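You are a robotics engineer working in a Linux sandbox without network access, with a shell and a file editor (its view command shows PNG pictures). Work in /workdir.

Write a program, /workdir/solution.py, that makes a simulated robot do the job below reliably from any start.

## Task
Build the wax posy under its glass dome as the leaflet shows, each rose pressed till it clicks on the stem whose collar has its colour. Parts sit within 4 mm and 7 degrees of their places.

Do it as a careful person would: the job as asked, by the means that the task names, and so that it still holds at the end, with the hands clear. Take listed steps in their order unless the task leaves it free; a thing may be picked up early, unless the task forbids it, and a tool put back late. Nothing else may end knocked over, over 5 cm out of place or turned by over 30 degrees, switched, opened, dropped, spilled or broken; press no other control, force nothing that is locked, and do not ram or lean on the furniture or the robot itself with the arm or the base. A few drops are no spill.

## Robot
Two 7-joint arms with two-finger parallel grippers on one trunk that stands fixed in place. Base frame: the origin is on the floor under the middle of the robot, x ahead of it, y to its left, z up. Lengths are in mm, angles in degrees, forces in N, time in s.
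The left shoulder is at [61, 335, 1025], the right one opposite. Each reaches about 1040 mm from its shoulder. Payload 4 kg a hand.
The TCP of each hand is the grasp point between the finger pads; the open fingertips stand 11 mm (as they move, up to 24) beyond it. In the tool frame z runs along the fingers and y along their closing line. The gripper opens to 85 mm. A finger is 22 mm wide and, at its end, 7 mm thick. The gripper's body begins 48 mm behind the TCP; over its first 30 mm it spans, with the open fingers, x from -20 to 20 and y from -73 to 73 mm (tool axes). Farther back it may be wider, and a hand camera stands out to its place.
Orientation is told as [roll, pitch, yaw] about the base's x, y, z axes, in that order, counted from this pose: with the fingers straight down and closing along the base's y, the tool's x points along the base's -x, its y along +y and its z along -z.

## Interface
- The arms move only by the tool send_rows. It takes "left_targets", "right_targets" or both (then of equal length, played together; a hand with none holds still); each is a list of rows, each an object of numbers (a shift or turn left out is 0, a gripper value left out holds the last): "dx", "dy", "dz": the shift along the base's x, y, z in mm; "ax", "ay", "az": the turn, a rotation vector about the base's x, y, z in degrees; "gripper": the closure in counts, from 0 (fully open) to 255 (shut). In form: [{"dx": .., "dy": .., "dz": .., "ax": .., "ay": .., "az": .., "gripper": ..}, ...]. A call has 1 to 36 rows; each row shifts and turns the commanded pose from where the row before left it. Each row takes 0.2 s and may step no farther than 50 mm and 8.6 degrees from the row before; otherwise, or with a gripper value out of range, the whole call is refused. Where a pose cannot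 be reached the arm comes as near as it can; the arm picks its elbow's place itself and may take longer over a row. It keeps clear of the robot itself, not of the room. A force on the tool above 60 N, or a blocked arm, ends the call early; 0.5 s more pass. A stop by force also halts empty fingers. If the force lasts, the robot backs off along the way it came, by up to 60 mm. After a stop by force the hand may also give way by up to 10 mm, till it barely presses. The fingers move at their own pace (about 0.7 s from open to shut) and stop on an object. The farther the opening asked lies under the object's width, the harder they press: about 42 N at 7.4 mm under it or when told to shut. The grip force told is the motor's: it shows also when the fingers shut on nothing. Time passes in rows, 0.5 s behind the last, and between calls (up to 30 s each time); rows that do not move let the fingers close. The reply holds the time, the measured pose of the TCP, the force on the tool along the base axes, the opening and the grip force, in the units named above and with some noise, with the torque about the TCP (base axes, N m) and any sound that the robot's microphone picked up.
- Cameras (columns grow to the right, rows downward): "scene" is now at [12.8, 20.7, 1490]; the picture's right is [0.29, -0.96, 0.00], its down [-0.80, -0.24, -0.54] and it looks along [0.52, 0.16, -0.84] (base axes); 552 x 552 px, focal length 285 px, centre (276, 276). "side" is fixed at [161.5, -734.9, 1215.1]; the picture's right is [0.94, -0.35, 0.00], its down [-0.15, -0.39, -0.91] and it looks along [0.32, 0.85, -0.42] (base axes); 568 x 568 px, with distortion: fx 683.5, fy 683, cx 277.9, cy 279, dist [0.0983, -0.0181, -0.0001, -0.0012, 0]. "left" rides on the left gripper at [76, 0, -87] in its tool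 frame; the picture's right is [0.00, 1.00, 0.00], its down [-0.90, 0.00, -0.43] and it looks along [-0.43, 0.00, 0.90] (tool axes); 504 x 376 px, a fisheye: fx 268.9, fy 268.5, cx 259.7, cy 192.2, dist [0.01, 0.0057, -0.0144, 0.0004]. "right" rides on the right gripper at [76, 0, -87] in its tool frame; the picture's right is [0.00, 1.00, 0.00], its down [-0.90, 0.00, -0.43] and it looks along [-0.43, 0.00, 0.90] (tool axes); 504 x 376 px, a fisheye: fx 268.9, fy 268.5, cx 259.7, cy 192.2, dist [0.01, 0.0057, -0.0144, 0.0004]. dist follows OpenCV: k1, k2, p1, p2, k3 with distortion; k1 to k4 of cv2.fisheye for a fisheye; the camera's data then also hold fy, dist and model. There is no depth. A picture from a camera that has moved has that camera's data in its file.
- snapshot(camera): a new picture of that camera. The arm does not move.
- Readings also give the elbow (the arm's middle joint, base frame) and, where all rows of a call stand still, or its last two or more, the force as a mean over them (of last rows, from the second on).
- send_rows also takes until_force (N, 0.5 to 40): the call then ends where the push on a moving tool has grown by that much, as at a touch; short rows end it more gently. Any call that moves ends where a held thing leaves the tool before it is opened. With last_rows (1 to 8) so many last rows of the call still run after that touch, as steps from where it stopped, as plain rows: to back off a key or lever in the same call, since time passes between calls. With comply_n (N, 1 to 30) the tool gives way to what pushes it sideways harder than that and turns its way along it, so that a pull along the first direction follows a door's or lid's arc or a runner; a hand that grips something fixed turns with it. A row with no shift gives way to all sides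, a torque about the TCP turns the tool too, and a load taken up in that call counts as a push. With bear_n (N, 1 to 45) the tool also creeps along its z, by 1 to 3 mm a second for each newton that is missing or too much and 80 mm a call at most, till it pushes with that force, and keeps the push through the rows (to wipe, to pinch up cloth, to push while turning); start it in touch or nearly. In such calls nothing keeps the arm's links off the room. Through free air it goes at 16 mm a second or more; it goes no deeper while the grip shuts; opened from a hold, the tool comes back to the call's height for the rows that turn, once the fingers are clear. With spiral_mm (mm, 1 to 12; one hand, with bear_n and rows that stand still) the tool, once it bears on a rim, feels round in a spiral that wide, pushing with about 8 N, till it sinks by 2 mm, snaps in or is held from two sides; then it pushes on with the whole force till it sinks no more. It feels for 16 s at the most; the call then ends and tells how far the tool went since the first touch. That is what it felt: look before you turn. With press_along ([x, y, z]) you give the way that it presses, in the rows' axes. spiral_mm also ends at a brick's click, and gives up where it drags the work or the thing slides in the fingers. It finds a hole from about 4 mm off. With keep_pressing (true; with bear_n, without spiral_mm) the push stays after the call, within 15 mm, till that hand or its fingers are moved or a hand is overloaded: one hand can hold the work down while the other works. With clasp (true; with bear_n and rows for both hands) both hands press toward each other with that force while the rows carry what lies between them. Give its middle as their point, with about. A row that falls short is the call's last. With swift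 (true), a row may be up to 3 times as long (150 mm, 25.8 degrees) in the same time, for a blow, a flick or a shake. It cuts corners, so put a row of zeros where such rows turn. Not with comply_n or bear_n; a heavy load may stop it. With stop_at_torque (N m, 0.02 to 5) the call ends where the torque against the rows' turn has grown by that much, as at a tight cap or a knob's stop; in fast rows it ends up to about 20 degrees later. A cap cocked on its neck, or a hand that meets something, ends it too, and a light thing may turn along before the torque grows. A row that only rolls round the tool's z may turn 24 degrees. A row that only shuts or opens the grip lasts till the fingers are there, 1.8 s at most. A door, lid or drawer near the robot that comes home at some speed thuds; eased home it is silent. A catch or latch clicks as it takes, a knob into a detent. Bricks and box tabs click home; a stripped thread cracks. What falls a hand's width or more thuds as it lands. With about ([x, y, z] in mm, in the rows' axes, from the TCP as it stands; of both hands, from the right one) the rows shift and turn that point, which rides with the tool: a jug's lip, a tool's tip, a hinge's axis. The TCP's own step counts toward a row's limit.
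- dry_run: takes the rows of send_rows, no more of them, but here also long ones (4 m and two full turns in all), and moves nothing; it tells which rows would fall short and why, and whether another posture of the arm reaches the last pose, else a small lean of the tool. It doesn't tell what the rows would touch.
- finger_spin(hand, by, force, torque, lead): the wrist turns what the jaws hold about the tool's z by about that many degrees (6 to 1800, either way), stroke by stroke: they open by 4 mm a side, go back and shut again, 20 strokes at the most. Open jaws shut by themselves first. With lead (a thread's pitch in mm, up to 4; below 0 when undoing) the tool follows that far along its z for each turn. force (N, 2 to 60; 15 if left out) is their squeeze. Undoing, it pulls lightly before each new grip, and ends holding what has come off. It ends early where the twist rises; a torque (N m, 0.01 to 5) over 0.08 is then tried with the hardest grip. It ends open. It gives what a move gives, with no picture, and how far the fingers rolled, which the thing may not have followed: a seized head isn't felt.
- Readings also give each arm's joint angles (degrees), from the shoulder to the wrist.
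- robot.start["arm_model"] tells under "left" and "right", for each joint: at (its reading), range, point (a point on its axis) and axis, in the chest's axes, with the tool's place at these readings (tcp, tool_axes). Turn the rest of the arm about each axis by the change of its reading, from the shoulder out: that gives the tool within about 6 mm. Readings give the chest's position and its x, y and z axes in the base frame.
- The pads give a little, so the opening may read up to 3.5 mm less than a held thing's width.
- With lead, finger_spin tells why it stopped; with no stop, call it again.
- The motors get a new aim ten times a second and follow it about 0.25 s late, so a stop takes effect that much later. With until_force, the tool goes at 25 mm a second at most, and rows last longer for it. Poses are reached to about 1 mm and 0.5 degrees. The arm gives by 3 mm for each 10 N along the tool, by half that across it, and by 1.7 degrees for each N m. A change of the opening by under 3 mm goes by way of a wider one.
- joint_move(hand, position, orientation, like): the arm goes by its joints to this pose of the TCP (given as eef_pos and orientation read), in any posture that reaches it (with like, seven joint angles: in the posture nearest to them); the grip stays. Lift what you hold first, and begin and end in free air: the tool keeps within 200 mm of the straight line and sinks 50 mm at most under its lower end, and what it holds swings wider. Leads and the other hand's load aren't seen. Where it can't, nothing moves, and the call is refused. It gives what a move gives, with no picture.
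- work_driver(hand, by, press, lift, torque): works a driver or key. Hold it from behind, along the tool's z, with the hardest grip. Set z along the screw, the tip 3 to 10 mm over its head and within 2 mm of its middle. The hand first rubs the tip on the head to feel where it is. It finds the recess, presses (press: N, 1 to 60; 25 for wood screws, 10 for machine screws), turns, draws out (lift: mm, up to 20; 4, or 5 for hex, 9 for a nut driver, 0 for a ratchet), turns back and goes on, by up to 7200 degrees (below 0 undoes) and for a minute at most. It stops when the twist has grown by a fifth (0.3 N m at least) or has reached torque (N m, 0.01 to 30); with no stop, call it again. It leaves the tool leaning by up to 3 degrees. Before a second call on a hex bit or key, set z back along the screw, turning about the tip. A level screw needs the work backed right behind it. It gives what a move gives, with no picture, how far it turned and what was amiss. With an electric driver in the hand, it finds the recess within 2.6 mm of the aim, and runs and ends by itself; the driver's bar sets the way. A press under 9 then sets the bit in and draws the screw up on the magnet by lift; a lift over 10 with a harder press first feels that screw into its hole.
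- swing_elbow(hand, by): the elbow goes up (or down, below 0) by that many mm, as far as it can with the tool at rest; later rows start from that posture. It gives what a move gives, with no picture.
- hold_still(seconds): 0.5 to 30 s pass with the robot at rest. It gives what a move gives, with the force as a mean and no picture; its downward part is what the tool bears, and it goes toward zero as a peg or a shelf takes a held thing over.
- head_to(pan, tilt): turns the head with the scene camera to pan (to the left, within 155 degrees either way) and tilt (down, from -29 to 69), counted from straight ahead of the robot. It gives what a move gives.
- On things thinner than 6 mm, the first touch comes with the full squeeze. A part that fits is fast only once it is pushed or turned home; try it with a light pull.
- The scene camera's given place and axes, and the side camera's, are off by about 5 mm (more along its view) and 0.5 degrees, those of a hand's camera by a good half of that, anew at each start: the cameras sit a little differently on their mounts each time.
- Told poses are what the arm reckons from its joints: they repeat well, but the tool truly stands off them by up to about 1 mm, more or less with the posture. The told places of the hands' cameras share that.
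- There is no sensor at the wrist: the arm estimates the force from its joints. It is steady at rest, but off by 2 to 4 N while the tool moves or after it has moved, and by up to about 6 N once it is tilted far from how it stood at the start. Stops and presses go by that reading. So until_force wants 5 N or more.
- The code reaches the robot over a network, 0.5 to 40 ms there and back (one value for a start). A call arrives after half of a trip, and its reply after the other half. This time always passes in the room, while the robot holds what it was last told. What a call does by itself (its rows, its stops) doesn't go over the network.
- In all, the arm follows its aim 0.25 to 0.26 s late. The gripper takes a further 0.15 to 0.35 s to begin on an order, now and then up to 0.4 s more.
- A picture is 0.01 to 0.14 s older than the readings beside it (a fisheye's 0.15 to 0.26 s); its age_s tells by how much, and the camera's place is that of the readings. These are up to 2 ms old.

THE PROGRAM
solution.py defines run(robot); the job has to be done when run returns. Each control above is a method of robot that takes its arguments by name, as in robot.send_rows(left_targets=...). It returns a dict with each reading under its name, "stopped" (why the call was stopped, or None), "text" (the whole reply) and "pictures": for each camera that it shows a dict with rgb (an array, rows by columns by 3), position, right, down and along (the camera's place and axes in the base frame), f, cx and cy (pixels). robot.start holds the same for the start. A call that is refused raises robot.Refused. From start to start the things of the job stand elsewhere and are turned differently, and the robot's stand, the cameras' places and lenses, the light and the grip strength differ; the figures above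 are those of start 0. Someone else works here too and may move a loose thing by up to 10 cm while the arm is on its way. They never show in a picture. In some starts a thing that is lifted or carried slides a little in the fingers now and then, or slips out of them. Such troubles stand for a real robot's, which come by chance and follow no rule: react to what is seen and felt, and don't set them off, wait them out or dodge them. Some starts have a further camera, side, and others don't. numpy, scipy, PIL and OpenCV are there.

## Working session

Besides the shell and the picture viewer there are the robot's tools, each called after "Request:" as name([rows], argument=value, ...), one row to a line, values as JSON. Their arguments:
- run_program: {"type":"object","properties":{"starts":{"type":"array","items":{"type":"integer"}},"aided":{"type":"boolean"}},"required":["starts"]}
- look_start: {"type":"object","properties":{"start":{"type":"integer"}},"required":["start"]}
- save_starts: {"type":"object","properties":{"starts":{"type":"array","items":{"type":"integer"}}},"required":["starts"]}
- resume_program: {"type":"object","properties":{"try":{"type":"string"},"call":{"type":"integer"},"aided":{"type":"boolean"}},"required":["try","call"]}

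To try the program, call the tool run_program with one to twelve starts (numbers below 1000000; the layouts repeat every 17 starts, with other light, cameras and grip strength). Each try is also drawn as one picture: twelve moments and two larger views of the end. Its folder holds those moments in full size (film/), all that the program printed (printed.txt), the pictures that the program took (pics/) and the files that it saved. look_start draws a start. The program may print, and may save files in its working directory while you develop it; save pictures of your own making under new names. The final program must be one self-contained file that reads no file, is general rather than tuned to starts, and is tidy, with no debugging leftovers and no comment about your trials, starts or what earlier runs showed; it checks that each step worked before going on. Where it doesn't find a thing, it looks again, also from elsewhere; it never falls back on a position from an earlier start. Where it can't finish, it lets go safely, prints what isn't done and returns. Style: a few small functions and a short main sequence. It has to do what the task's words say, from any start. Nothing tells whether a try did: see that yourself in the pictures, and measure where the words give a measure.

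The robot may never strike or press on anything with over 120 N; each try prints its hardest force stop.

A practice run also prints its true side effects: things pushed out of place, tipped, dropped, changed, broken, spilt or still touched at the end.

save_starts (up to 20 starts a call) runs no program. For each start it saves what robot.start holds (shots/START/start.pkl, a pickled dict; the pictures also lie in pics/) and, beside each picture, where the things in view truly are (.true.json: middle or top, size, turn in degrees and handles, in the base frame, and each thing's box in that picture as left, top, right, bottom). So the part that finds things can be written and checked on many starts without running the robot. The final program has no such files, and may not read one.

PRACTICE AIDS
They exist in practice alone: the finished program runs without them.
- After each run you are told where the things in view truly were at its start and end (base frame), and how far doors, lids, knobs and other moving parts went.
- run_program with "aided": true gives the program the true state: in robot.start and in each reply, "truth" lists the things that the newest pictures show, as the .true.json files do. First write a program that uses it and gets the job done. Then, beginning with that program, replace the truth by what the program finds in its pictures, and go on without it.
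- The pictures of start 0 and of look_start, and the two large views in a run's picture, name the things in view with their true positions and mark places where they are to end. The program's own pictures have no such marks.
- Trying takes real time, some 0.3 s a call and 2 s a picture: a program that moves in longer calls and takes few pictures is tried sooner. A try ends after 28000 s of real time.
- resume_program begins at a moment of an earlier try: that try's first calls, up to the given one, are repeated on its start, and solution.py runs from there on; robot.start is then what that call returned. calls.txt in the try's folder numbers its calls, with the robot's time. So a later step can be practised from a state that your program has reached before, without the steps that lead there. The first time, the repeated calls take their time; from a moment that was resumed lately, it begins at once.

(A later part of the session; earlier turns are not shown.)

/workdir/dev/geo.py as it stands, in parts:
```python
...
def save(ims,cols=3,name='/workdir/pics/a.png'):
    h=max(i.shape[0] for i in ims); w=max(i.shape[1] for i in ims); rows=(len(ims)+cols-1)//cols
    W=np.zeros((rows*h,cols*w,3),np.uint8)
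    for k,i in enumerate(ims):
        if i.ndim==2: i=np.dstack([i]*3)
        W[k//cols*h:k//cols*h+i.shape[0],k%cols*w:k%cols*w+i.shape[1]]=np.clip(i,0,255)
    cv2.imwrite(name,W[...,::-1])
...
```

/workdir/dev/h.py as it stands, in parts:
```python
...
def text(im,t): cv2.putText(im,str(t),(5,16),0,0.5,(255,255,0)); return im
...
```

Request:
run_program(starts=[788612,376618,73713,345493,396069,912088,341161,535778,776057,351993,206032,536309])

```text
start 788612: the program ran to its end; ended at 786 s after 702 calls; force stops 0; side effects: none; picture: runs/043_start788612/film.png
truly, at the start (base frame, mm): green stem holder middle [360.0, 304.0, 756.0], turned -5.0 degrees; short stem middle [516.0, -100.0, 771.0], turned -89.0 degrees; medium stem middle [518.0, -180.0, 777.0], turned -89.0 degrees; long stem middle [517.0, -140.0, 784.0], turned -89.0 degrees; tall stem middle [519.0, -220.0, 798.0], turned -89.0 degrees; wax leaf middle [514.0, 203.0, 743.0], turned 111.0 degrees; wax leaf middle [485.0, -257.0, 743.0], turned -5.0 degrees; wax leaf middle [440.0, -277.0, 743.0], turned -156.0 degrees; glass dome middle [520.0, 343.0, 831.0], turned -167.0 degrees; yellow wax rose middle [358.0, -28.0, 757.0], turned 172.0 degrees; red wax rose middle [364.0, -249.0, 757.0], turned -132.0 degrees; pink wax rose middle [328.0, -89.0, 755.0], turned 22.0 degrees; white wax rose middle [361.0, 91.0, 757.0], turned -171.0 degrees; leaflet middle [685.0, 16.0, 888.0], turned -92.0 degrees; walnut base middle [500.0, 50.0, 753.0], turned -90.0 degrees; stem rest middle [517.0, -160.0, 752.0], turned -89.0 degrees
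truly, at the end (base frame, mm): green stem holder middle [500.0, 50.0, 774.0], turned 30.0 degrees; short stem middle [485.0, 24.0, 785.0], turned -123.0 degrees; medium stem middle [485.0, 75.0, 791.0], turned 105.0 degrees; long stem middle [528.0, 49.0, 798.0], turned -105.0 degrees; tall stem middle [500.0, 50.0, 812.0], turned -89.0 degrees; wax leaf middle [460.0, 49.0, 787.0], turned 90.0 degrees; wax leaf middle [520.0, 84.0, 787.0], turned -30.0 degrees; wax leaf middle [520.0, 15.0, 787.0], turned -150.0 degrees; glass dome middle [500.0, 52.0, 849.0], turned -171.0 degrees; yellow wax rose middle [485.0, 24.0, 815.0], turned 112.0 degrees; red wax rose middle [485.0, 75.0, 828.0], turned 17.0 degrees; pink wax rose middle [529.0, 50.0, 841.0], turned -138.0 degrees; white wax rose middle [500.0, 50.0, 870.0], turned 145.0 degrees; red collar middle [380.0, 570.0, 747.0], turned -76.0 degrees; brass wick pin middle [570.0, 567.0, 807.0], turned -90.0 degrees; black centring cap middle [475.0, 545.0, 748.0], turned -99.0 degrees
The posy stands under its dome.

start 376618: the program ran to its end; ended at 1093 s after 947 calls; force stops 0; side effects: none; picture: runs/043_start376618/film.png
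truly, at the start (base frame, mm): green stem holder middle [296.0, 169.0, 756.0], turned -112.0 degrees; short stem middle [459.0, -21.0, 771.0], turned -90.0 degrees; medium stem middle [459.0, -101.0, 777.0], turned -90.0 degrees; long stem middle [459.0, -61.0, 784.0], turned -90.0 degrees; tall stem middle [459.0, -141.0, 798.0], turned -90.0 degrees; wax leaf middle [614.0, -176.0, 743.0], turned -28.0 degrees; wax leaf middle [298.0, -172.0, 743.0], turned 12.0 degrees; wax leaf middle [334.0, -186.0, 743.0], turned 94.0 degrees; glass dome middle [400.0, 353.0, 831.0], turned 123.0 degrees; yellow wax rose middle [499.0, -200.0, 757.0], turned -104.0 degrees; red wax rose middle [334.0, 13.0, 757.0], turned -61.0 degrees; pink wax rose middle [344.0, -129.0, 767.0], turned 18.0 degrees; white wax rose middle [368.0, -63.0, 767.0], turned 138.0 degrees; leaflet middle [634.0, 70.0, 888.0], turned -90.0 degrees; walnut base middle [450.0, 100.0, 753.0], turned -90.0 degrees; stem rest middle [459.0, -81.0, 752.0], turned -90.0 degrees
truly, at the end (base frame, mm): green stem holder middle [450.0, 100.0, 774.0], turned 152.0 degrees; short stem middle [437.0, 74.0, 785.0], turned -119.0 degrees; medium stem middle [435.0, 124.0, 791.0], turned 123.0 degrees; long stem middle [479.0, 101.0, 798.0], turned -103.0 degrees; tall stem middle [450.0, 100.0, 812.0], turned -102.0 degrees; wax leaf middle [410.0, 98.0, 787.0], turned 92.0 degrees; wax leaf middle [471.0, 66.0, 787.0], turned -148.0 degrees; wax leaf middle [469.0, 135.0, 787.0], turned -28.0 degrees; glass dome middle [451.0, 101.0, 849.0], turned 123.0 degrees; yellow wax rose middle [437.0, 74.0, 815.0], turned -120.0 degrees; red wax rose middle [434.0, 124.0, 828.0], turned 88.0 degrees; pink wax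 rose middle [479.0, 101.0, 841.0], turned 78.0 degrees; white wax rose middle [450.0, 100.0, 870.0], turned -177.0 degrees; brass wick pin middle [520.0, 617.0, 807.0], turned -90.0 degrees; black centring cap middle [425.0, 595.0, 748.0], turned -99.0 degrees; red collar middle [330.0, 620.0, 747.0], turned -76.0 degrees
The posy stands under its dome.

start 73713: the program ran to its end; ended at 1033 s after 861 calls; force stops 0; side effects: none; picture: runs/043_start73713/film.png
truly, at the start (base frame, mm): green stem holder middle [309.0, 73.0, 756.0], turned 164.0 degrees; short stem middle [460.0, -67.0, 771.0], turned -91.0 degrees; medium stem middle [459.0, -147.0, 777.0], turned -91.0 degrees; long stem middle [460.0, -107.0, 784.0], turned -91.0 degrees; tall stem middle [458.0, -187.0, 798.0], turned -91.0 degrees; wax leaf middle [414.0, -246.0, 743.0], turned 17.0 degrees; wax leaf middle [417.0, 215.0, 743.0], turned 20.0 degrees; wax leaf middle [528.0, -27.0, 743.0], turned -8.0 degrees; glass dome middle [430.0, 387.0, 831.0], turned -145.0 degrees; yellow wax rose middle [632.0, -254.0, 757.0], turned -63.0 degrees; red wax rose middle [317.0, -23.0, 757.0], turned 163.0 degrees; pink wax rose middle [330.0, -249.0, 757.0], turned -52.0 degrees; white wax rose middle [490.0, 260.0, 757.0], turned -36.0 degrees; leaflet middle [632.0, 9.0, 888.0], turned -87.0 degrees; leaf rest middle [525.0, -135.0, 751.0], turned -90.0 degrees; stem rest middle [459.0, -127.0, 752.0], turned -91.0 degrees
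truly, at the end (base frame, mm): green stem holder middle [450.0, 51.0, 774.0], turned 150.0 degrees; short stem middle [436.0, 26.0, 785.0], turned -121.0 degrees; medium stem middle [436.0, 76.0, 791.0], turned 133.0 degrees; long stem middle [479.0, 51.0, 798.0], turned -122.0 degrees; tall stem middle [450.0, 52.0, 812.0], turned -90.0 degrees; wax leaf middle [410.0, 51.0, 787.0], turned 90.0 degrees; wax leaf middle [470.0, 17.0, 787.0], turned -150.0 degrees; wax leaf middle [470.0, 86.0, 787.0], turned -30.0 degrees; glass dome middle [451.0, 51.0, 849.0], turned -145.0 degrees; yellow wax rose middle [436.0, 26.0, 815.0], turned -18.0 degrees; red wax rose middle [436.0, 76.0, 828.0], turned -46.0 degrees; pink wax rose middle [479.0, 51.0, 841.0], turned 52.0 degrees; white wax rose middle [450.0, 52.0, 870.0], turned -96.0 degrees; brass wick pin middle [520.0, 567.0, 807.0], turned -90.0 degrees; black centring cap middle [425.0, 545.0, 748.0], turned -99.0 degrees; red collar middle [330.0, 570.0, 747.0], turned -76.0 degrees
The posy stands under its dome.

start 345493: the program ran to its end; ended at 798 s after 692 calls; force stops 0; side effects: none; picture: runs/043_start345493/film.png
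truly, at the start (base frame, mm): green stem holder middle [419.0, 199.0, 756.0], turned -180.0 degrees; short stem middle [560.0, -85.0, 771.0], turned -90.0 degrees; medium stem middle [560.0, -165.0, 777.0], turned -90.0 degrees; long stem middle [560.0, -125.0, 784.0], turned -90.0 degrees; tall stem middle [560.0, -205.0, 798.0], turned -90.0 degrees; wax leaf middle [611.0, -275.0, 743.0], turned -132.0 degrees; wax leaf middle [643.0, -228.0, 743.0], turned 21.0 degrees; wax leaf middle [431.0, 92.0, 743.0], turned -15.0 degrees; glass dome middle [570.0, 217.0, 831.0], turned 164.0 degrees; yellow wax rose middle [454.0, -274.0, 757.0], turned 13.0 degrees; red wax rose middle [459.0, -190.0, 767.0], turned 49.0 degrees; pink wax rose middle [418.0, -34.0, 757.0], turned -164.0 degrees; white wax rose middle [377.0, -159.0, 757.0], turned 8.0 degrees; rose rest middle [459.0, -172.0, 749.0], turned -98.0 degrees; stem rest middle [560.0, -145.0, 752.0], turned -90.0 degrees; leaf rest middle [625.0, -135.0, 751.0], turned -90.0 degrees
truly, at the end (base frame, mm): green stem holder middle [550.0, 50.0, 774.0], turned 149.0 degrees; short stem middle [536.0, 25.0, 785.0], turned -105.0 degrees; medium stem middle [536.0, 75.0, 791.0], turned 105.0 degrees; long stem middle [579.0, 50.0, 798.0], turned -105.0 degrees; tall stem middle [550.0, 50.0, 812.0], turned -106.0 degrees; wax leaf middle [570.0, 16.0, 787.0], turned -151.0 degrees; wax leaf middle [510.0, 50.0, 787.0], turned 89.0 degrees; wax leaf middle [571.0, 84.0, 787.0], turned -31.0 degrees; glass dome middle [550.0, 50.0, 849.0], turned 164.0 degrees; yellow wax rose middle [536.0, 26.0, 815.0], turned -33.0 degrees; red wax rose middle [536.0, 75.0, 828.0], turned -130.0 degrees; pink wax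 rose middle [579.0, 50.0, 841.0], turned -134.0 degrees; white wax rose middle [550.0, 50.0, 870.0], turned 73.0 degrees; red collar middle [430.0, 570.0, 747.0], turned -76.0 degrees; black centring cap middle [525.0, 545.0, 748.0], turned -99.0 degrees; mould foot middle [550.0, 690.0, 754.0], turned -90.0 degrees
The posy stands under its dome.

start 396069: the program ran to its end; ended at 902 s after 766 calls; force stops 0; side effects: none; picture: runs/043_start396069/film.png
truly, at the start (base frame, mm): green stem holder middle [446.0, 239.0, 756.0], turned 47.0 degrees; short stem middle [614.0, -61.0, 771.0], turned -90.0 degrees; medium stem middle [614.0, -141.0, 777.0], turned -90.0 degrees; long stem middle [614.0, -101.0, 784.0], turned -90.0 degrees; tall stem middle [615.0, -181.0, 798.0], turned -90.0 degrees; wax leaf middle [470.0, 35.0, 743.0], turned 117.0 degrees; wax leaf middle [478.0, 141.0, 743.0], turned -11.0 degrees; wax leaf middle [809.0, -286.0, 740.0], turned -174.0 degrees; glass dome middle [629.0, 332.0, 831.0], turned -141.0 degrees; yellow wax rose middle [464.0, -110.0, 767.0], turned 133.0 degrees; red wax rose middle [535.0, -249.0, 757.0], turned -126.0 degrees; pink wax rose middle [601.0, -262.0, 757.0], turned 174.0 degrees; white wax rose middle [679.0, -256.0, 757.0], turned -69.0 degrees; rose rest middle [518.0, -132.0, 749.0], turned -92.0 degrees; stem rest middle [614.0, -121.0, 752.0], turned -90.0 degrees; walnut base middle [600.0, 50.0, 753.0], turned -90.0 degrees
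truly, at the end (base frame, mm): green stem holder middle [600.0, 49.0, 774.0], turned 32.0 degrees; short stem middle [586.0, 25.0, 785.0], turned -88.0 degrees; medium stem middle [585.0, 74.0, 791.0], turned -104.0 degrees; long stem middle [629.0, 51.0, 798.0], turned -88.0 degrees; tall stem middle [600.0, 50.0, 812.0], turned -28.0 degrees; wax leaf middle [621.0, 16.0, 787.0], turned -148.0 degrees; wax leaf middle [619.0, 84.0, 787.0], turned -28.0 degrees; wax leaf middle [560.0, 48.0, 787.0], turned 92.0 degrees; glass dome middle [600.0, 49.0, 849.0], turned 158.0 degrees; yellow wax rose middle [586.0, 26.0, 815.0], turned -47.0 degrees; red wax rose middle [585.0, 74.0, 828.0], turned 84.0 degrees; pink wax rose middle [629.0, 51.0, 841.0], turned -141.0 degrees; white wax rose middle [600.0, 50.0, 870.0], turned -24.0 degrees; red collar middle [480.0, 570.0, 747.0], turned -76.0 degrees; black centring cap middle [575.0, 545.0, 748.0], turned -99.0 degrees; brass wick pin middle [670.0, 567.0, 807.0], turned -90.0 degrees
Looking round again, as the right arm fell short.
The posy stands under its dome.

start 912088: the program ran to its end; ended at 889 s after 754 calls; force stops 0; side effects: none; picture: runs/043_start912088/film.png
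truly, at the start (base frame, mm): green stem holder middle [372.0, 193.0, 756.0], turned -99.0 degrees; short stem middle [464.0, -64.0, 771.0], turned -97.0 degrees; medium stem middle [454.0, -143.0, 777.0], turned -97.0 degrees; long stem middle [459.0, -104.0, 784.0], turned -97.0 degrees; tall stem middle [449.0, -183.0, 798.0], turned -97.0 degrees; wax leaf middle [486.0, -256.0, 743.0], turned 74.0 degrees; wax leaf middle [648.0, -267.0, 743.0], turned -118.0 degrees; wax leaf middle [392.0, -212.0, 743.0], turned 7.0 degrees; glass dome middle [455.0, 348.0, 831.0], turned -127.0 degrees; yellow wax rose middle [298.0, -244.0, 757.0], turned 100.0 degrees; red wax rose middle [332.0, -27.0, 757.0], turned 130.0 degrees; pink wax rose middle [333.0, -171.0, 767.0], turned 85.0 degrees; white wax rose middle [317.0, 48.0, 757.0], turned -129.0 degrees; leaflet middle [639.0, 3.0, 888.0], turned -91.0 degrees; walnut base middle [450.0, 50.0, 753.0], turned -90.0 degrees; stem rest middle [456.0, -124.0, 752.0], turned -97.0 degrees
truly, at the end (base frame, mm): green stem holder middle [449.0, 50.0, 774.0], turned 152.0 degrees; short stem middle [435.0, 25.0, 785.0], turned -125.0 degrees; medium stem middle [435.0, 75.0, 791.0], turned -110.0 degrees; long stem middle [478.0, 51.0, 798.0], turned -66.0 degrees; tall stem middle [450.0, 50.0, 812.0], turned -82.0 degrees; wax leaf middle [471.0, 16.0, 787.0], turned -148.0 degrees; wax leaf middle [468.0, 85.0, 787.0], turned -28.0 degrees; wax leaf middle [410.0, 49.0, 787.0], turned 92.0 degrees; glass dome middle [450.0, 51.0, 849.0], turned -127.0 degrees; yellow wax rose middle [435.0, 27.0, 815.0], turned -81.0 degrees; red wax rose middle [435.0, 75.0, 828.0], turned -20.0 degrees; pink wax rose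 middle [478.0, 51.0, 841.0], turned 69.0 degrees; white wax rose middle [450.0, 50.0, 870.0], turned 141.0 degrees; brass wick pin middle [520.0, 567.0, 807.0], turned -90.0 degrees; black centring cap middle [425.0, 545.0, 748.0], turned -99.0 degrees; red collar middle [330.0, 570.0, 747.0], turned -76.0 degrees
The posy stands under its dome.

start 341161: the program ran to its end; ended at 1068 s after 910 calls; force stops 0; side effects: none; picture: runs/043_start341161/film.png
truly, at the start (base frame, mm): green stem holder middle [323.0, 362.0, 756.0], turned 96.0 degrees; short stem middle [470.0, -16.0, 771.0], turned -90.0 degrees; medium stem middle [470.0, -96.0, 777.0], turned -90.0 degrees; long stem middle [470.0, -56.0, 784.0], turned -90.0 degrees; tall stem middle [470.0, -136.0, 798.0], turned -90.0 degrees; wax leaf middle [316.0, 248.0, 743.0], turned 44.0 degrees; wax leaf middle [372.0, 18.0, 743.0], turned 15.0 degrees; wax leaf middle [504.0, -190.0, 743.0], turned 36.0 degrees; glass dome middle [464.0, 315.0, 831.0], turned -100.0 degrees; yellow wax rose middle [381.0, -187.0, 757.0], turned 42.0 degrees; red wax rose middle [285.0, -204.0, 757.0], turned 50.0 degrees; pink wax rose middle [377.0, -87.0, 767.0], turned 60.0 degrees; white wax rose middle [309.0, 28.0, 757.0], turned 118.0 degrees; leaflet middle [635.0, 94.0, 888.0], turned -90.0 degrees; stem rest middle [470.0, -76.0, 752.0], turned -90.0 degrees; walnut base middle [450.0, 100.0, 753.0], turned -90.0 degrees
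truly, at the end (base frame, mm): green stem holder middle [449.0, 100.0, 774.0], turned 152.0 degrees; short stem middle [436.0, 75.0, 785.0], turned -103.0 degrees; medium stem middle [434.0, 125.0, 791.0], turned 137.0 degrees; long stem middle [478.0, 101.0, 798.0], turned -119.0 degrees; tall stem middle [450.0, 100.0, 812.0], turned -90.0 degrees; wax leaf middle [468.0, 135.0, 787.0], turned -28.0 degrees; wax leaf middle [471.0, 67.0, 787.0], turned -148.0 degrees; wax leaf middle [410.0, 98.0, 787.0], turned 92.0 degrees; glass dome middle [449.0, 101.0, 849.0], turned -100.0 degrees; yellow wax rose middle [436.0, 75.0, 815.0], turned -18.0 degrees; red wax rose middle [434.0, 125.0, 828.0], turned 169.0 degrees; pink wax rose middle [479.0, 101.0, 841.0], turned 105.0 degrees; white wax rose middle [450.0, 100.0, 870.0], turned 133.0 degrees; brass wick pin middle [520.0, 617.0, 807.0], turned -90.0 degrees; black centring cap middle [425.0, 595.0, 748.0], turned -99.0 degrees; red collar middle [330.0, 620.0, 747.0], turned -76.0 degrees
The posy stands under its dome.

start 535778: the program ran to its end; ended at 1231 s after 1004 calls; force stops 0; side effects: none; picture: runs/043_start535778/film.png
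truly, at the start (base frame, mm): green stem holder middle [329.0, 318.0, 756.0], turned 56.0 degrees; short stem middle [456.0, -70.0, 771.0], turned -95.0 degrees; medium stem middle [449.0, -149.0, 777.0], turned -95.0 degrees; long stem middle [452.0, -109.0, 784.0], turned -95.0 degrees; tall stem middle [446.0, -189.0, 798.0], turned -95.0 degrees; wax leaf middle [533.0, -234.0, 743.0], turned 120.0 degrees; wax leaf middle [431.0, -257.0, 743.0], turned -145.0 degrees; wax leaf middle [509.0, -108.0, 748.0], turned 95.0 degrees; glass dome middle [478.0, 236.0, 831.0], turned -96.0 degrees; yellow wax rose middle [342.0, -272.0, 757.0], turned -20.0 degrees; red wax rose middle [330.0, 154.0, 757.0], turned 149.0 degrees; pink wax rose middle [488.0, -264.0, 757.0], turned -105.0 degrees; white wax rose middle [329.0, 54.0, 757.0], turned 146.0 degrees; leaflet middle [630.0, 59.0, 888.0], turned -90.0 degrees; stem rest middle [451.0, -129.0, 752.0], turned -95.0 degrees; walnut base middle [450.0, 50.0, 753.0], turned -90.0 degrees
truly, at the end (base frame, mm): green stem holder middle [450.0, 50.0, 774.0], turned 28.0 degrees; short stem middle [435.0, 25.0, 785.0], turned -126.0 degrees; medium stem middle [437.0, 75.0, 791.0], turned -126.0 degrees; long stem middle [479.0, 49.0, 798.0], turned -66.0 degrees; tall stem middle [450.0, 50.0, 812.0], turned -82.0 degrees; wax leaf middle [411.0, 51.0, 787.0], turned 88.0 degrees; wax leaf middle [469.0, 15.0, 787.0], turned -152.0 degrees; wax leaf middle [471.0, 84.0, 787.0], turned -32.0 degrees; glass dome middle [451.0, 51.0, 849.0], turned -97.0 degrees; yellow wax rose middle [435.0, 25.0, 815.0], turned 161.0 degrees; red wax rose middle [437.0, 75.0, 828.0], turned -30.0 degrees; pink wax rose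 middle [479.0, 49.0, 841.0], turned 68.0 degrees; white wax rose middle [451.0, 51.0, 870.0], turned 116.0 degrees; brass wick pin middle [520.0, 567.0, 807.0], turned -90.0 degrees; black centring cap middle [425.0, 545.0, 748.0], turned -99.0 degrees; red collar middle [330.0, 570.0, 747.0], turned -76.0 degrees
Looking round again, as the right arm was stopped: stopped in row 15 (right hand): the held thing left the tool; the commanded pose is now the measured one.
The posy stands under its dome.

start 776057: the program ran to its end; ended at 1007 s after 887 calls; force stops 0; side effects: none; picture: runs/043_start776057/film.png
truly, at the start (base frame, mm): green stem holder middle [343.0, 327.0, 756.0], turned 86.0 degrees; short stem middle [449.0, -34.0, 771.0], turned -90.0 degrees; medium stem middle [449.0, -114.0, 777.0], turned -90.0 degrees; long stem middle [449.0, -74.0, 784.0], turned -90.0 degrees; tall stem middle [449.0, -154.0, 798.0], turned -90.0 degrees; wax leaf middle [289.0, 96.0, 743.0], turned 116.0 degrees; wax leaf middle [514.0, -75.0, 755.0], turned 12.0 degrees; wax leaf middle [591.0, -215.0, 743.0], turned 114.0 degrees; glass dome middle [494.0, 271.0, 831.0], turned -96.0 degrees; yellow wax rose middle [270.0, -1.0, 757.0], turned -105.0 degrees; red wax rose middle [338.0, 21.0, 757.0], turned -9.0 degrees; pink wax rose middle [429.0, -220.0, 757.0], turned 0.0 degrees; white wax rose middle [312.0, -196.0, 757.0], turned -42.0 degrees; leaf rest middle [525.0, -73.0, 751.0], turned -84.0 degrees; stem rest middle [449.0, -94.0, 752.0], turned -90.0 degrees; leaflet middle [634.0, 70.0, 888.0], turned -90.0 degrees
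truly, at the end (base frame, mm): green stem holder middle [450.0, 101.0, 774.0], turned 30.0 degrees; short stem middle [436.0, 76.0, 785.0], turned -106.0 degrees; medium stem middle [436.0, 126.0, 791.0], turned 123.0 degrees; long stem middle [480.0, 101.0, 798.0], turned -106.0 degrees; tall stem middle [451.0, 101.0, 812.0], turned -89.0 degrees; wax leaf middle [470.0, 136.0, 787.0], turned -30.0 degrees; wax leaf middle [411.0, 101.0, 787.0], turned 90.0 degrees; wax leaf middle [471.0, 67.0, 787.0], turned -150.0 degrees; glass dome middle [451.0, 101.0, 849.0], turned -96.0 degrees; yellow wax rose middle [436.0, 76.0, 815.0], turned -179.0 degrees; red wax rose middle [436.0, 126.0, 828.0], turned 156.0 degrees; pink wax rose middle [480.0, 101.0, 841.0], turned 74.0 degrees; white wax rose middle [452.0, 102.0, 870.0], turned 48.0 degrees; brass wick pin middle [520.0, 617.0, 807.0], turned -90.0 degrees; black centring cap middle [425.0, 595.0, 748.0], turned -99.0 degrees; red collar middle [330.0, 620.0, 747.0], turned -76.0 degrees
The posy stands under its dome.

start 351993: the program ran to its end; ended at 1872 s after 1439 calls; force stops 0; side effects: none; picture: runs/043_start351993/film.png
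truly, at the start (base frame, mm): green stem holder middle [361.0, 39.0, 756.0], turned -2.0 degrees; short stem middle [512.0, -86.0, 771.0], turned -88.0 degrees; medium stem middle [516.0, -166.0, 777.0], turned -88.0 degrees; long stem middle [514.0, -126.0, 784.0], turned -88.0 degrees; tall stem middle [517.0, -206.0, 798.0], turned -88.0 degrees; wax leaf middle [436.0, -56.0, 743.0], turned 92.0 degrees; wax leaf middle [450.0, -256.0, 743.0], turned 53.0 degrees; wax leaf middle [618.0, -95.0, 752.0], turned 35.0 degrees; glass dome middle [504.0, 286.0, 831.0], turned -94.0 degrees; yellow wax rose middle [409.0, -252.0, 757.0], turned 108.0 degrees; red wax rose middle [325.0, -203.0, 757.0], turned 9.0 degrees; pink wax rose middle [539.0, -274.0, 757.0], turned -163.0 degrees; white wax rose middle [337.0, -109.0, 757.0], turned 139.0 degrees; leaflet middle [686.0, 35.0, 888.0], turned -90.0 degrees; walnut base middle [500.0, 50.0, 753.0], turned -90.0 degrees; stem rest middle [515.0, -146.0, 752.0], turned -88.0 degrees
truly, at the end (base frame, mm): green stem holder middle [500.0, 49.0, 774.0], turned -91.0 degrees; short stem middle [485.0, 24.0, 785.0], turned -135.0 degrees; medium stem middle [486.0, 75.0, 791.0], turned 107.0 degrees; long stem middle [529.0, 49.0, 798.0], turned -104.0 degrees; tall stem middle [500.0, 50.0, 812.0], turned -88.0 degrees; wax leaf middle [519.0, 14.0, 787.0], turned -151.0 degrees; wax leaf middle [460.0, 50.0, 787.0], turned 89.0 degrees; wax leaf middle [520.0, 83.0, 787.0], turned -31.0 degrees; glass dome middle [500.0, 49.0, 849.0], turned -94.0 degrees; yellow wax rose middle [485.0, 24.0, 815.0], turned 47.0 degrees; red wax rose middle [486.0, 74.0, 828.0], turned 144.0 degrees; pink wax rose middle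 [529.0, 49.0, 841.0], turned -104.0 degrees; white wax rose middle [502.0, 50.0, 870.0], turned -131.0 degrees; red collar middle [380.0, 570.0, 747.0], turned -76.0 degrees; brass wick pin middle [570.0, 567.0, 807.0], turned -90.0 degrees; black centring cap middle [475.0, 545.0, 748.0], turned -99.0 degrees
Looking round again, as the right arm was stopped: stopped in row 7 (right hand): the held thing left the tool; the commanded pose is now the measured one.
Looking round again, as there is no way to take the leaf.
Looking round again, as the left arm fell short.
The posy stands under its dome.

start 206032: the program ran to its end; ended at 1151 s after 976 calls; force stops 0; side effects: none; picture: runs/043_start206032/film.png
truly, at the start (base frame, mm): green stem holder middle [400.0, 187.0, 756.0], turned 69.0 degrees; short stem middle [562.0, -76.0, 771.0], turned -88.0 degrees; medium stem middle [565.0, -156.0, 777.0], turned -88.0 degrees; long stem middle [563.0, -116.0, 784.0], turned -88.0 degrees; tall stem middle [566.0, -196.0, 798.0], turned -88.0 degrees; wax leaf middle [657.0, -46.0, 743.0], turned -65.0 degrees; wax leaf middle [651.0, -100.0, 748.0], turned -28.0 degrees; wax leaf middle [623.0, -219.0, 747.0], turned 17.0 degrees; glass dome middle [558.0, 248.0, 831.0], turned 105.0 degrees; yellow wax rose middle [551.0, -274.0, 757.0], turned 39.0 degrees; red wax rose middle [454.0, -241.0, 757.0], turned 2.0 degrees; pink wax rose middle [390.0, -43.0, 757.0], turned 89.0 degrees; white wax rose middle [490.0, -67.0, 754.0], turned 39.0 degrees; rose rest middle [450.0, -140.0, 749.0], turned -90.0 degrees; walnut base middle [550.0, 50.0, 753.0], turned -90.0 degrees; stem rest middle [564.0, -136.0, 752.0], turned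 -88.0 degrees
truly, at the end (base frame, mm): green stem holder middle [550.0, 51.0, 774.0], turned 29.0 degrees; short stem middle [536.0, 26.0, 785.0], turned -105.0 degrees; medium stem middle [536.0, 76.0, 791.0], turned 91.0 degrees; long stem middle [580.0, 51.0, 798.0], turned -104.0 degrees; tall stem middle [551.0, 51.0, 812.0], turned -103.0 degrees; wax leaf middle [571.0, 85.0, 787.0], turned -31.0 degrees; wax leaf middle [511.0, 51.0, 787.0], turned 89.0 degrees; wax leaf middle [570.0, 16.0, 787.0], turned -151.0 degrees; glass dome middle [550.0, 50.0, 849.0], turned 105.0 degrees; yellow wax rose middle [536.0, 26.0, 815.0], turned 24.0 degrees; red wax rose middle [536.0, 76.0, 828.0], turned -178.0 degrees; pink wax rose middle [580.0, 51.0, 841.0], turned 119.0 degrees; white wax rose middle [551.0, 51.0, 870.0], turned 66.0 degrees; red collar middle [430.0, 570.0, 747.0], turned -76.0 degrees; black centring cap middle [525.0, 545.0, 748.0], turned -99.0 degrees; brass wick pin middle [620.0, 567.0, 807.0], turned -90.0 degrees
The posy stands under its dome.

start 536309: the program ran to its end; ended at 1012 s after 833 calls; force stops 0; side effects: none; picture: runs/043_start536309/film.png
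truly, at the start (base frame, mm): green stem holder middle [429.0, 107.0, 756.0], turned 166.0 degrees; short stem middle [610.0, -85.0, 771.0], turned -90.0 degrees; medium stem middle [610.0, -165.0, 777.0], turned -90.0 degrees; long stem middle [610.0, -125.0, 784.0], turned -90.0 degrees; tall stem middle [610.0, -205.0, 798.0], turned -90.0 degrees; wax leaf middle [704.0, -230.0, 743.0], turned 97.0 degrees; wax leaf middle [806.0, -267.0, 743.0], turned -154.0 degrees; wax leaf middle [707.0, -265.0, 743.0], turned -81.0 degrees; glass dome middle [613.0, 248.0, 831.0], turned 23.0 degrees; yellow wax rose middle [445.0, 9.0, 757.0], turned -135.0 degrees; red wax rose middle [436.0, -232.0, 757.0], turned 68.0 degrees; pink wax rose middle [443.0, -128.0, 767.0], turned 166.0 degrees; white wax rose middle [507.0, -247.0, 757.0], turned 11.0 degrees; walnut base middle [600.0, 50.0, 753.0], turned -90.0 degrees; leaflet middle [787.0, 41.0, 888.0], turned -89.0 degrees; rose rest middle [495.0, -136.0, 749.0], turned -91.0 degrees
truly, at the end (base frame, mm): green stem holder middle [601.0, 51.0, 774.0], turned 149.0 degrees; short stem middle [586.0, 26.0, 785.0], turned -61.0 degrees; medium stem middle [586.0, 76.0, 792.0], turned 74.0 degrees; long stem middle [630.0, 50.0, 798.0], turned -121.0 degrees; tall stem middle [601.0, 51.0, 812.0], turned -108.0 degrees; wax leaf middle [620.0, 16.0, 787.0], turned -151.0 degrees; wax leaf middle [561.0, 51.0, 787.0], turned 89.0 degrees; wax leaf middle [621.0, 84.0, 787.0], turned -31.0 degrees; glass dome middle [601.0, 50.0, 849.0], turned -36.0 degrees; yellow wax rose middle [586.0, 26.0, 815.0], turned -164.0 degrees; red wax rose middle [584.0, 76.0, 828.0], turned -112.0 degrees; pink wax rose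 middle [630.0, 50.0, 841.0], turned -149.0 degrees; white wax rose middle [602.0, 52.0, 870.0], turned 86.0 degrees; red collar middle [480.0, 570.0, 747.0], turned -76.0 degrees; black centring cap middle [575.0, 545.0, 748.0], turned -99.0 degrees; brass wick pin middle [670.0, 567.0, 807.0], turned -90.0 degrees
The posy stands under its dome.
```

```bash
cd /workdir; cmp solution.py dev/solution_v4.py && echo final_is_v4; grep -nE "open\(|pickle|truth|import (os|sys|time)|TODO|debug" solution.py; grep -n "print(" solution.py; python3 - <<'EOF'
import glob
from PIL import Image, ImageDraw
runs = sorted(glob.glob('runs/043_*'))
sheet = Image.new('RGB', (4 * 400, 3 * 300))
for i, r in enumerate(runs):
    p = sorted(glob.glob(r + '/pics/*.png'), key=lambda f: int(f.split('/')[-1].split('_')[0]))
    im = Image.open(p[-1]).convert('RGB').resize((400, 300))
    ImageDraw.Draw(im).text((4, 4), r.split('start')[1], fill=(255, 255, 0))
    sheet.paste(im, (400 * (i % 4), 300 * (i // 4)))
sheet.save('pics/e043.png')
EOF
```

```text
final_is_v4
555:                print(f'The {self.side} arm goes on in an awkward posture.')
1675:                print(f'Giving up, as {mishap}.')
1677:            print(f'Looking round again, as {mishap}.')
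1690:            print(f'The hands are not clear yet, as {mishap}.')
1700:    print('Not done: ' + ', '.join(missing) if missing else 'The posy stands under its dome.')
```

View /workdir/pics/e043.png

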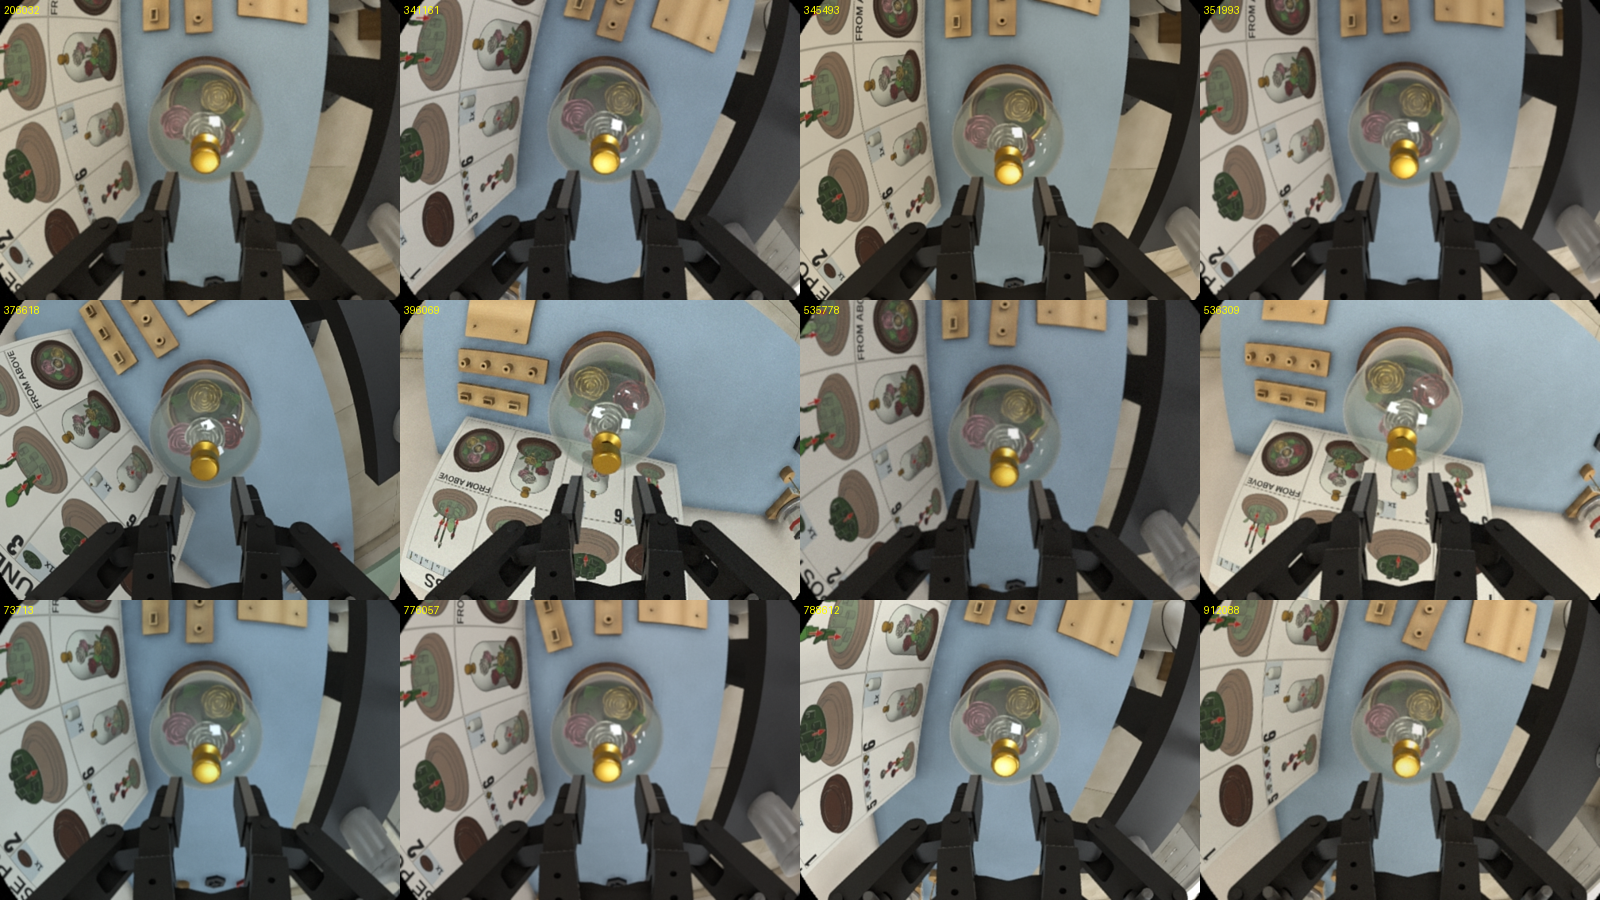

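View /workdir/runs/043_start351993/film.png

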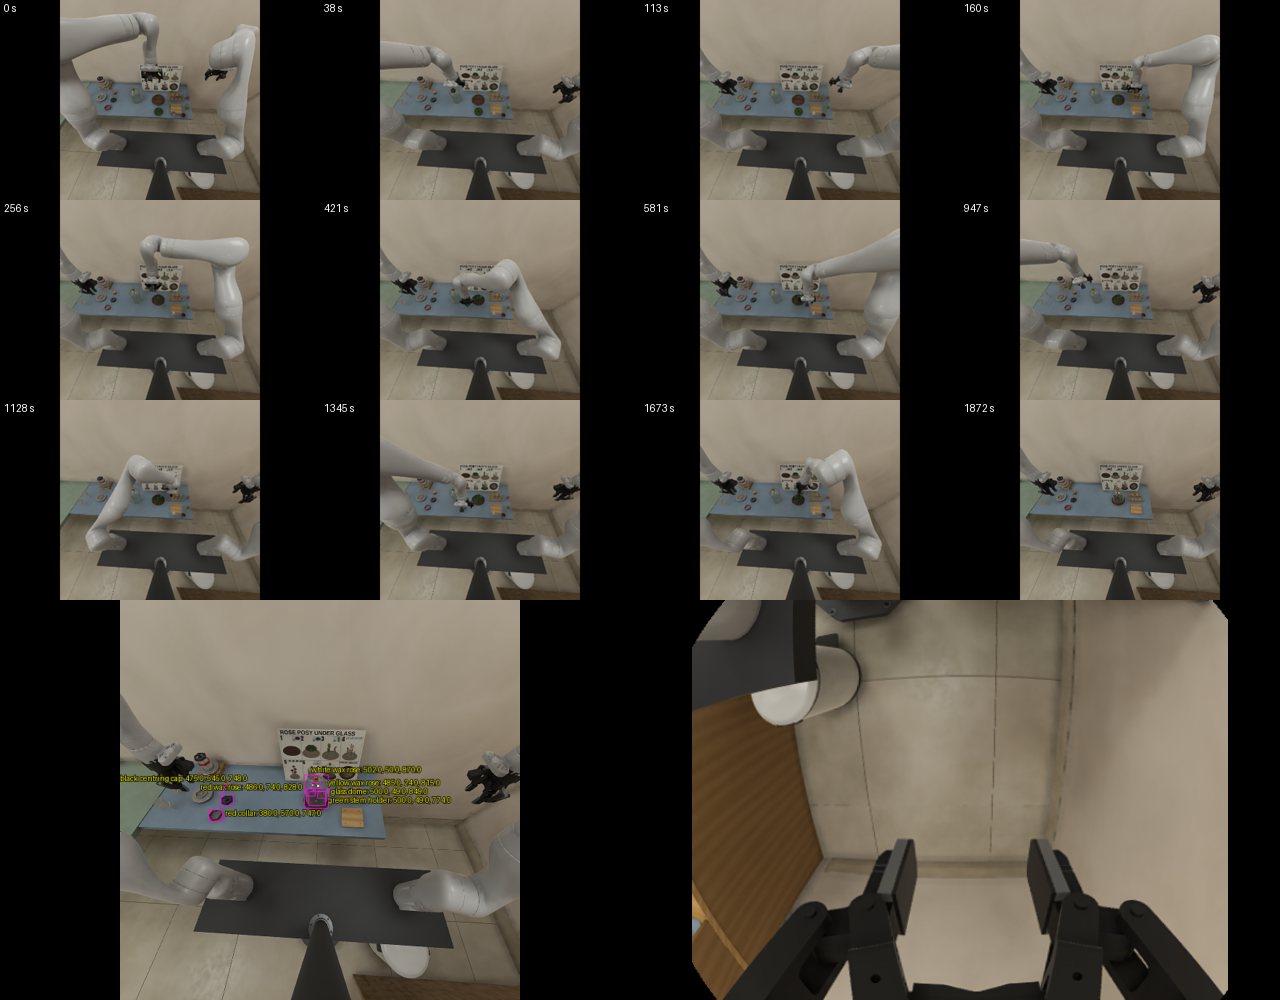

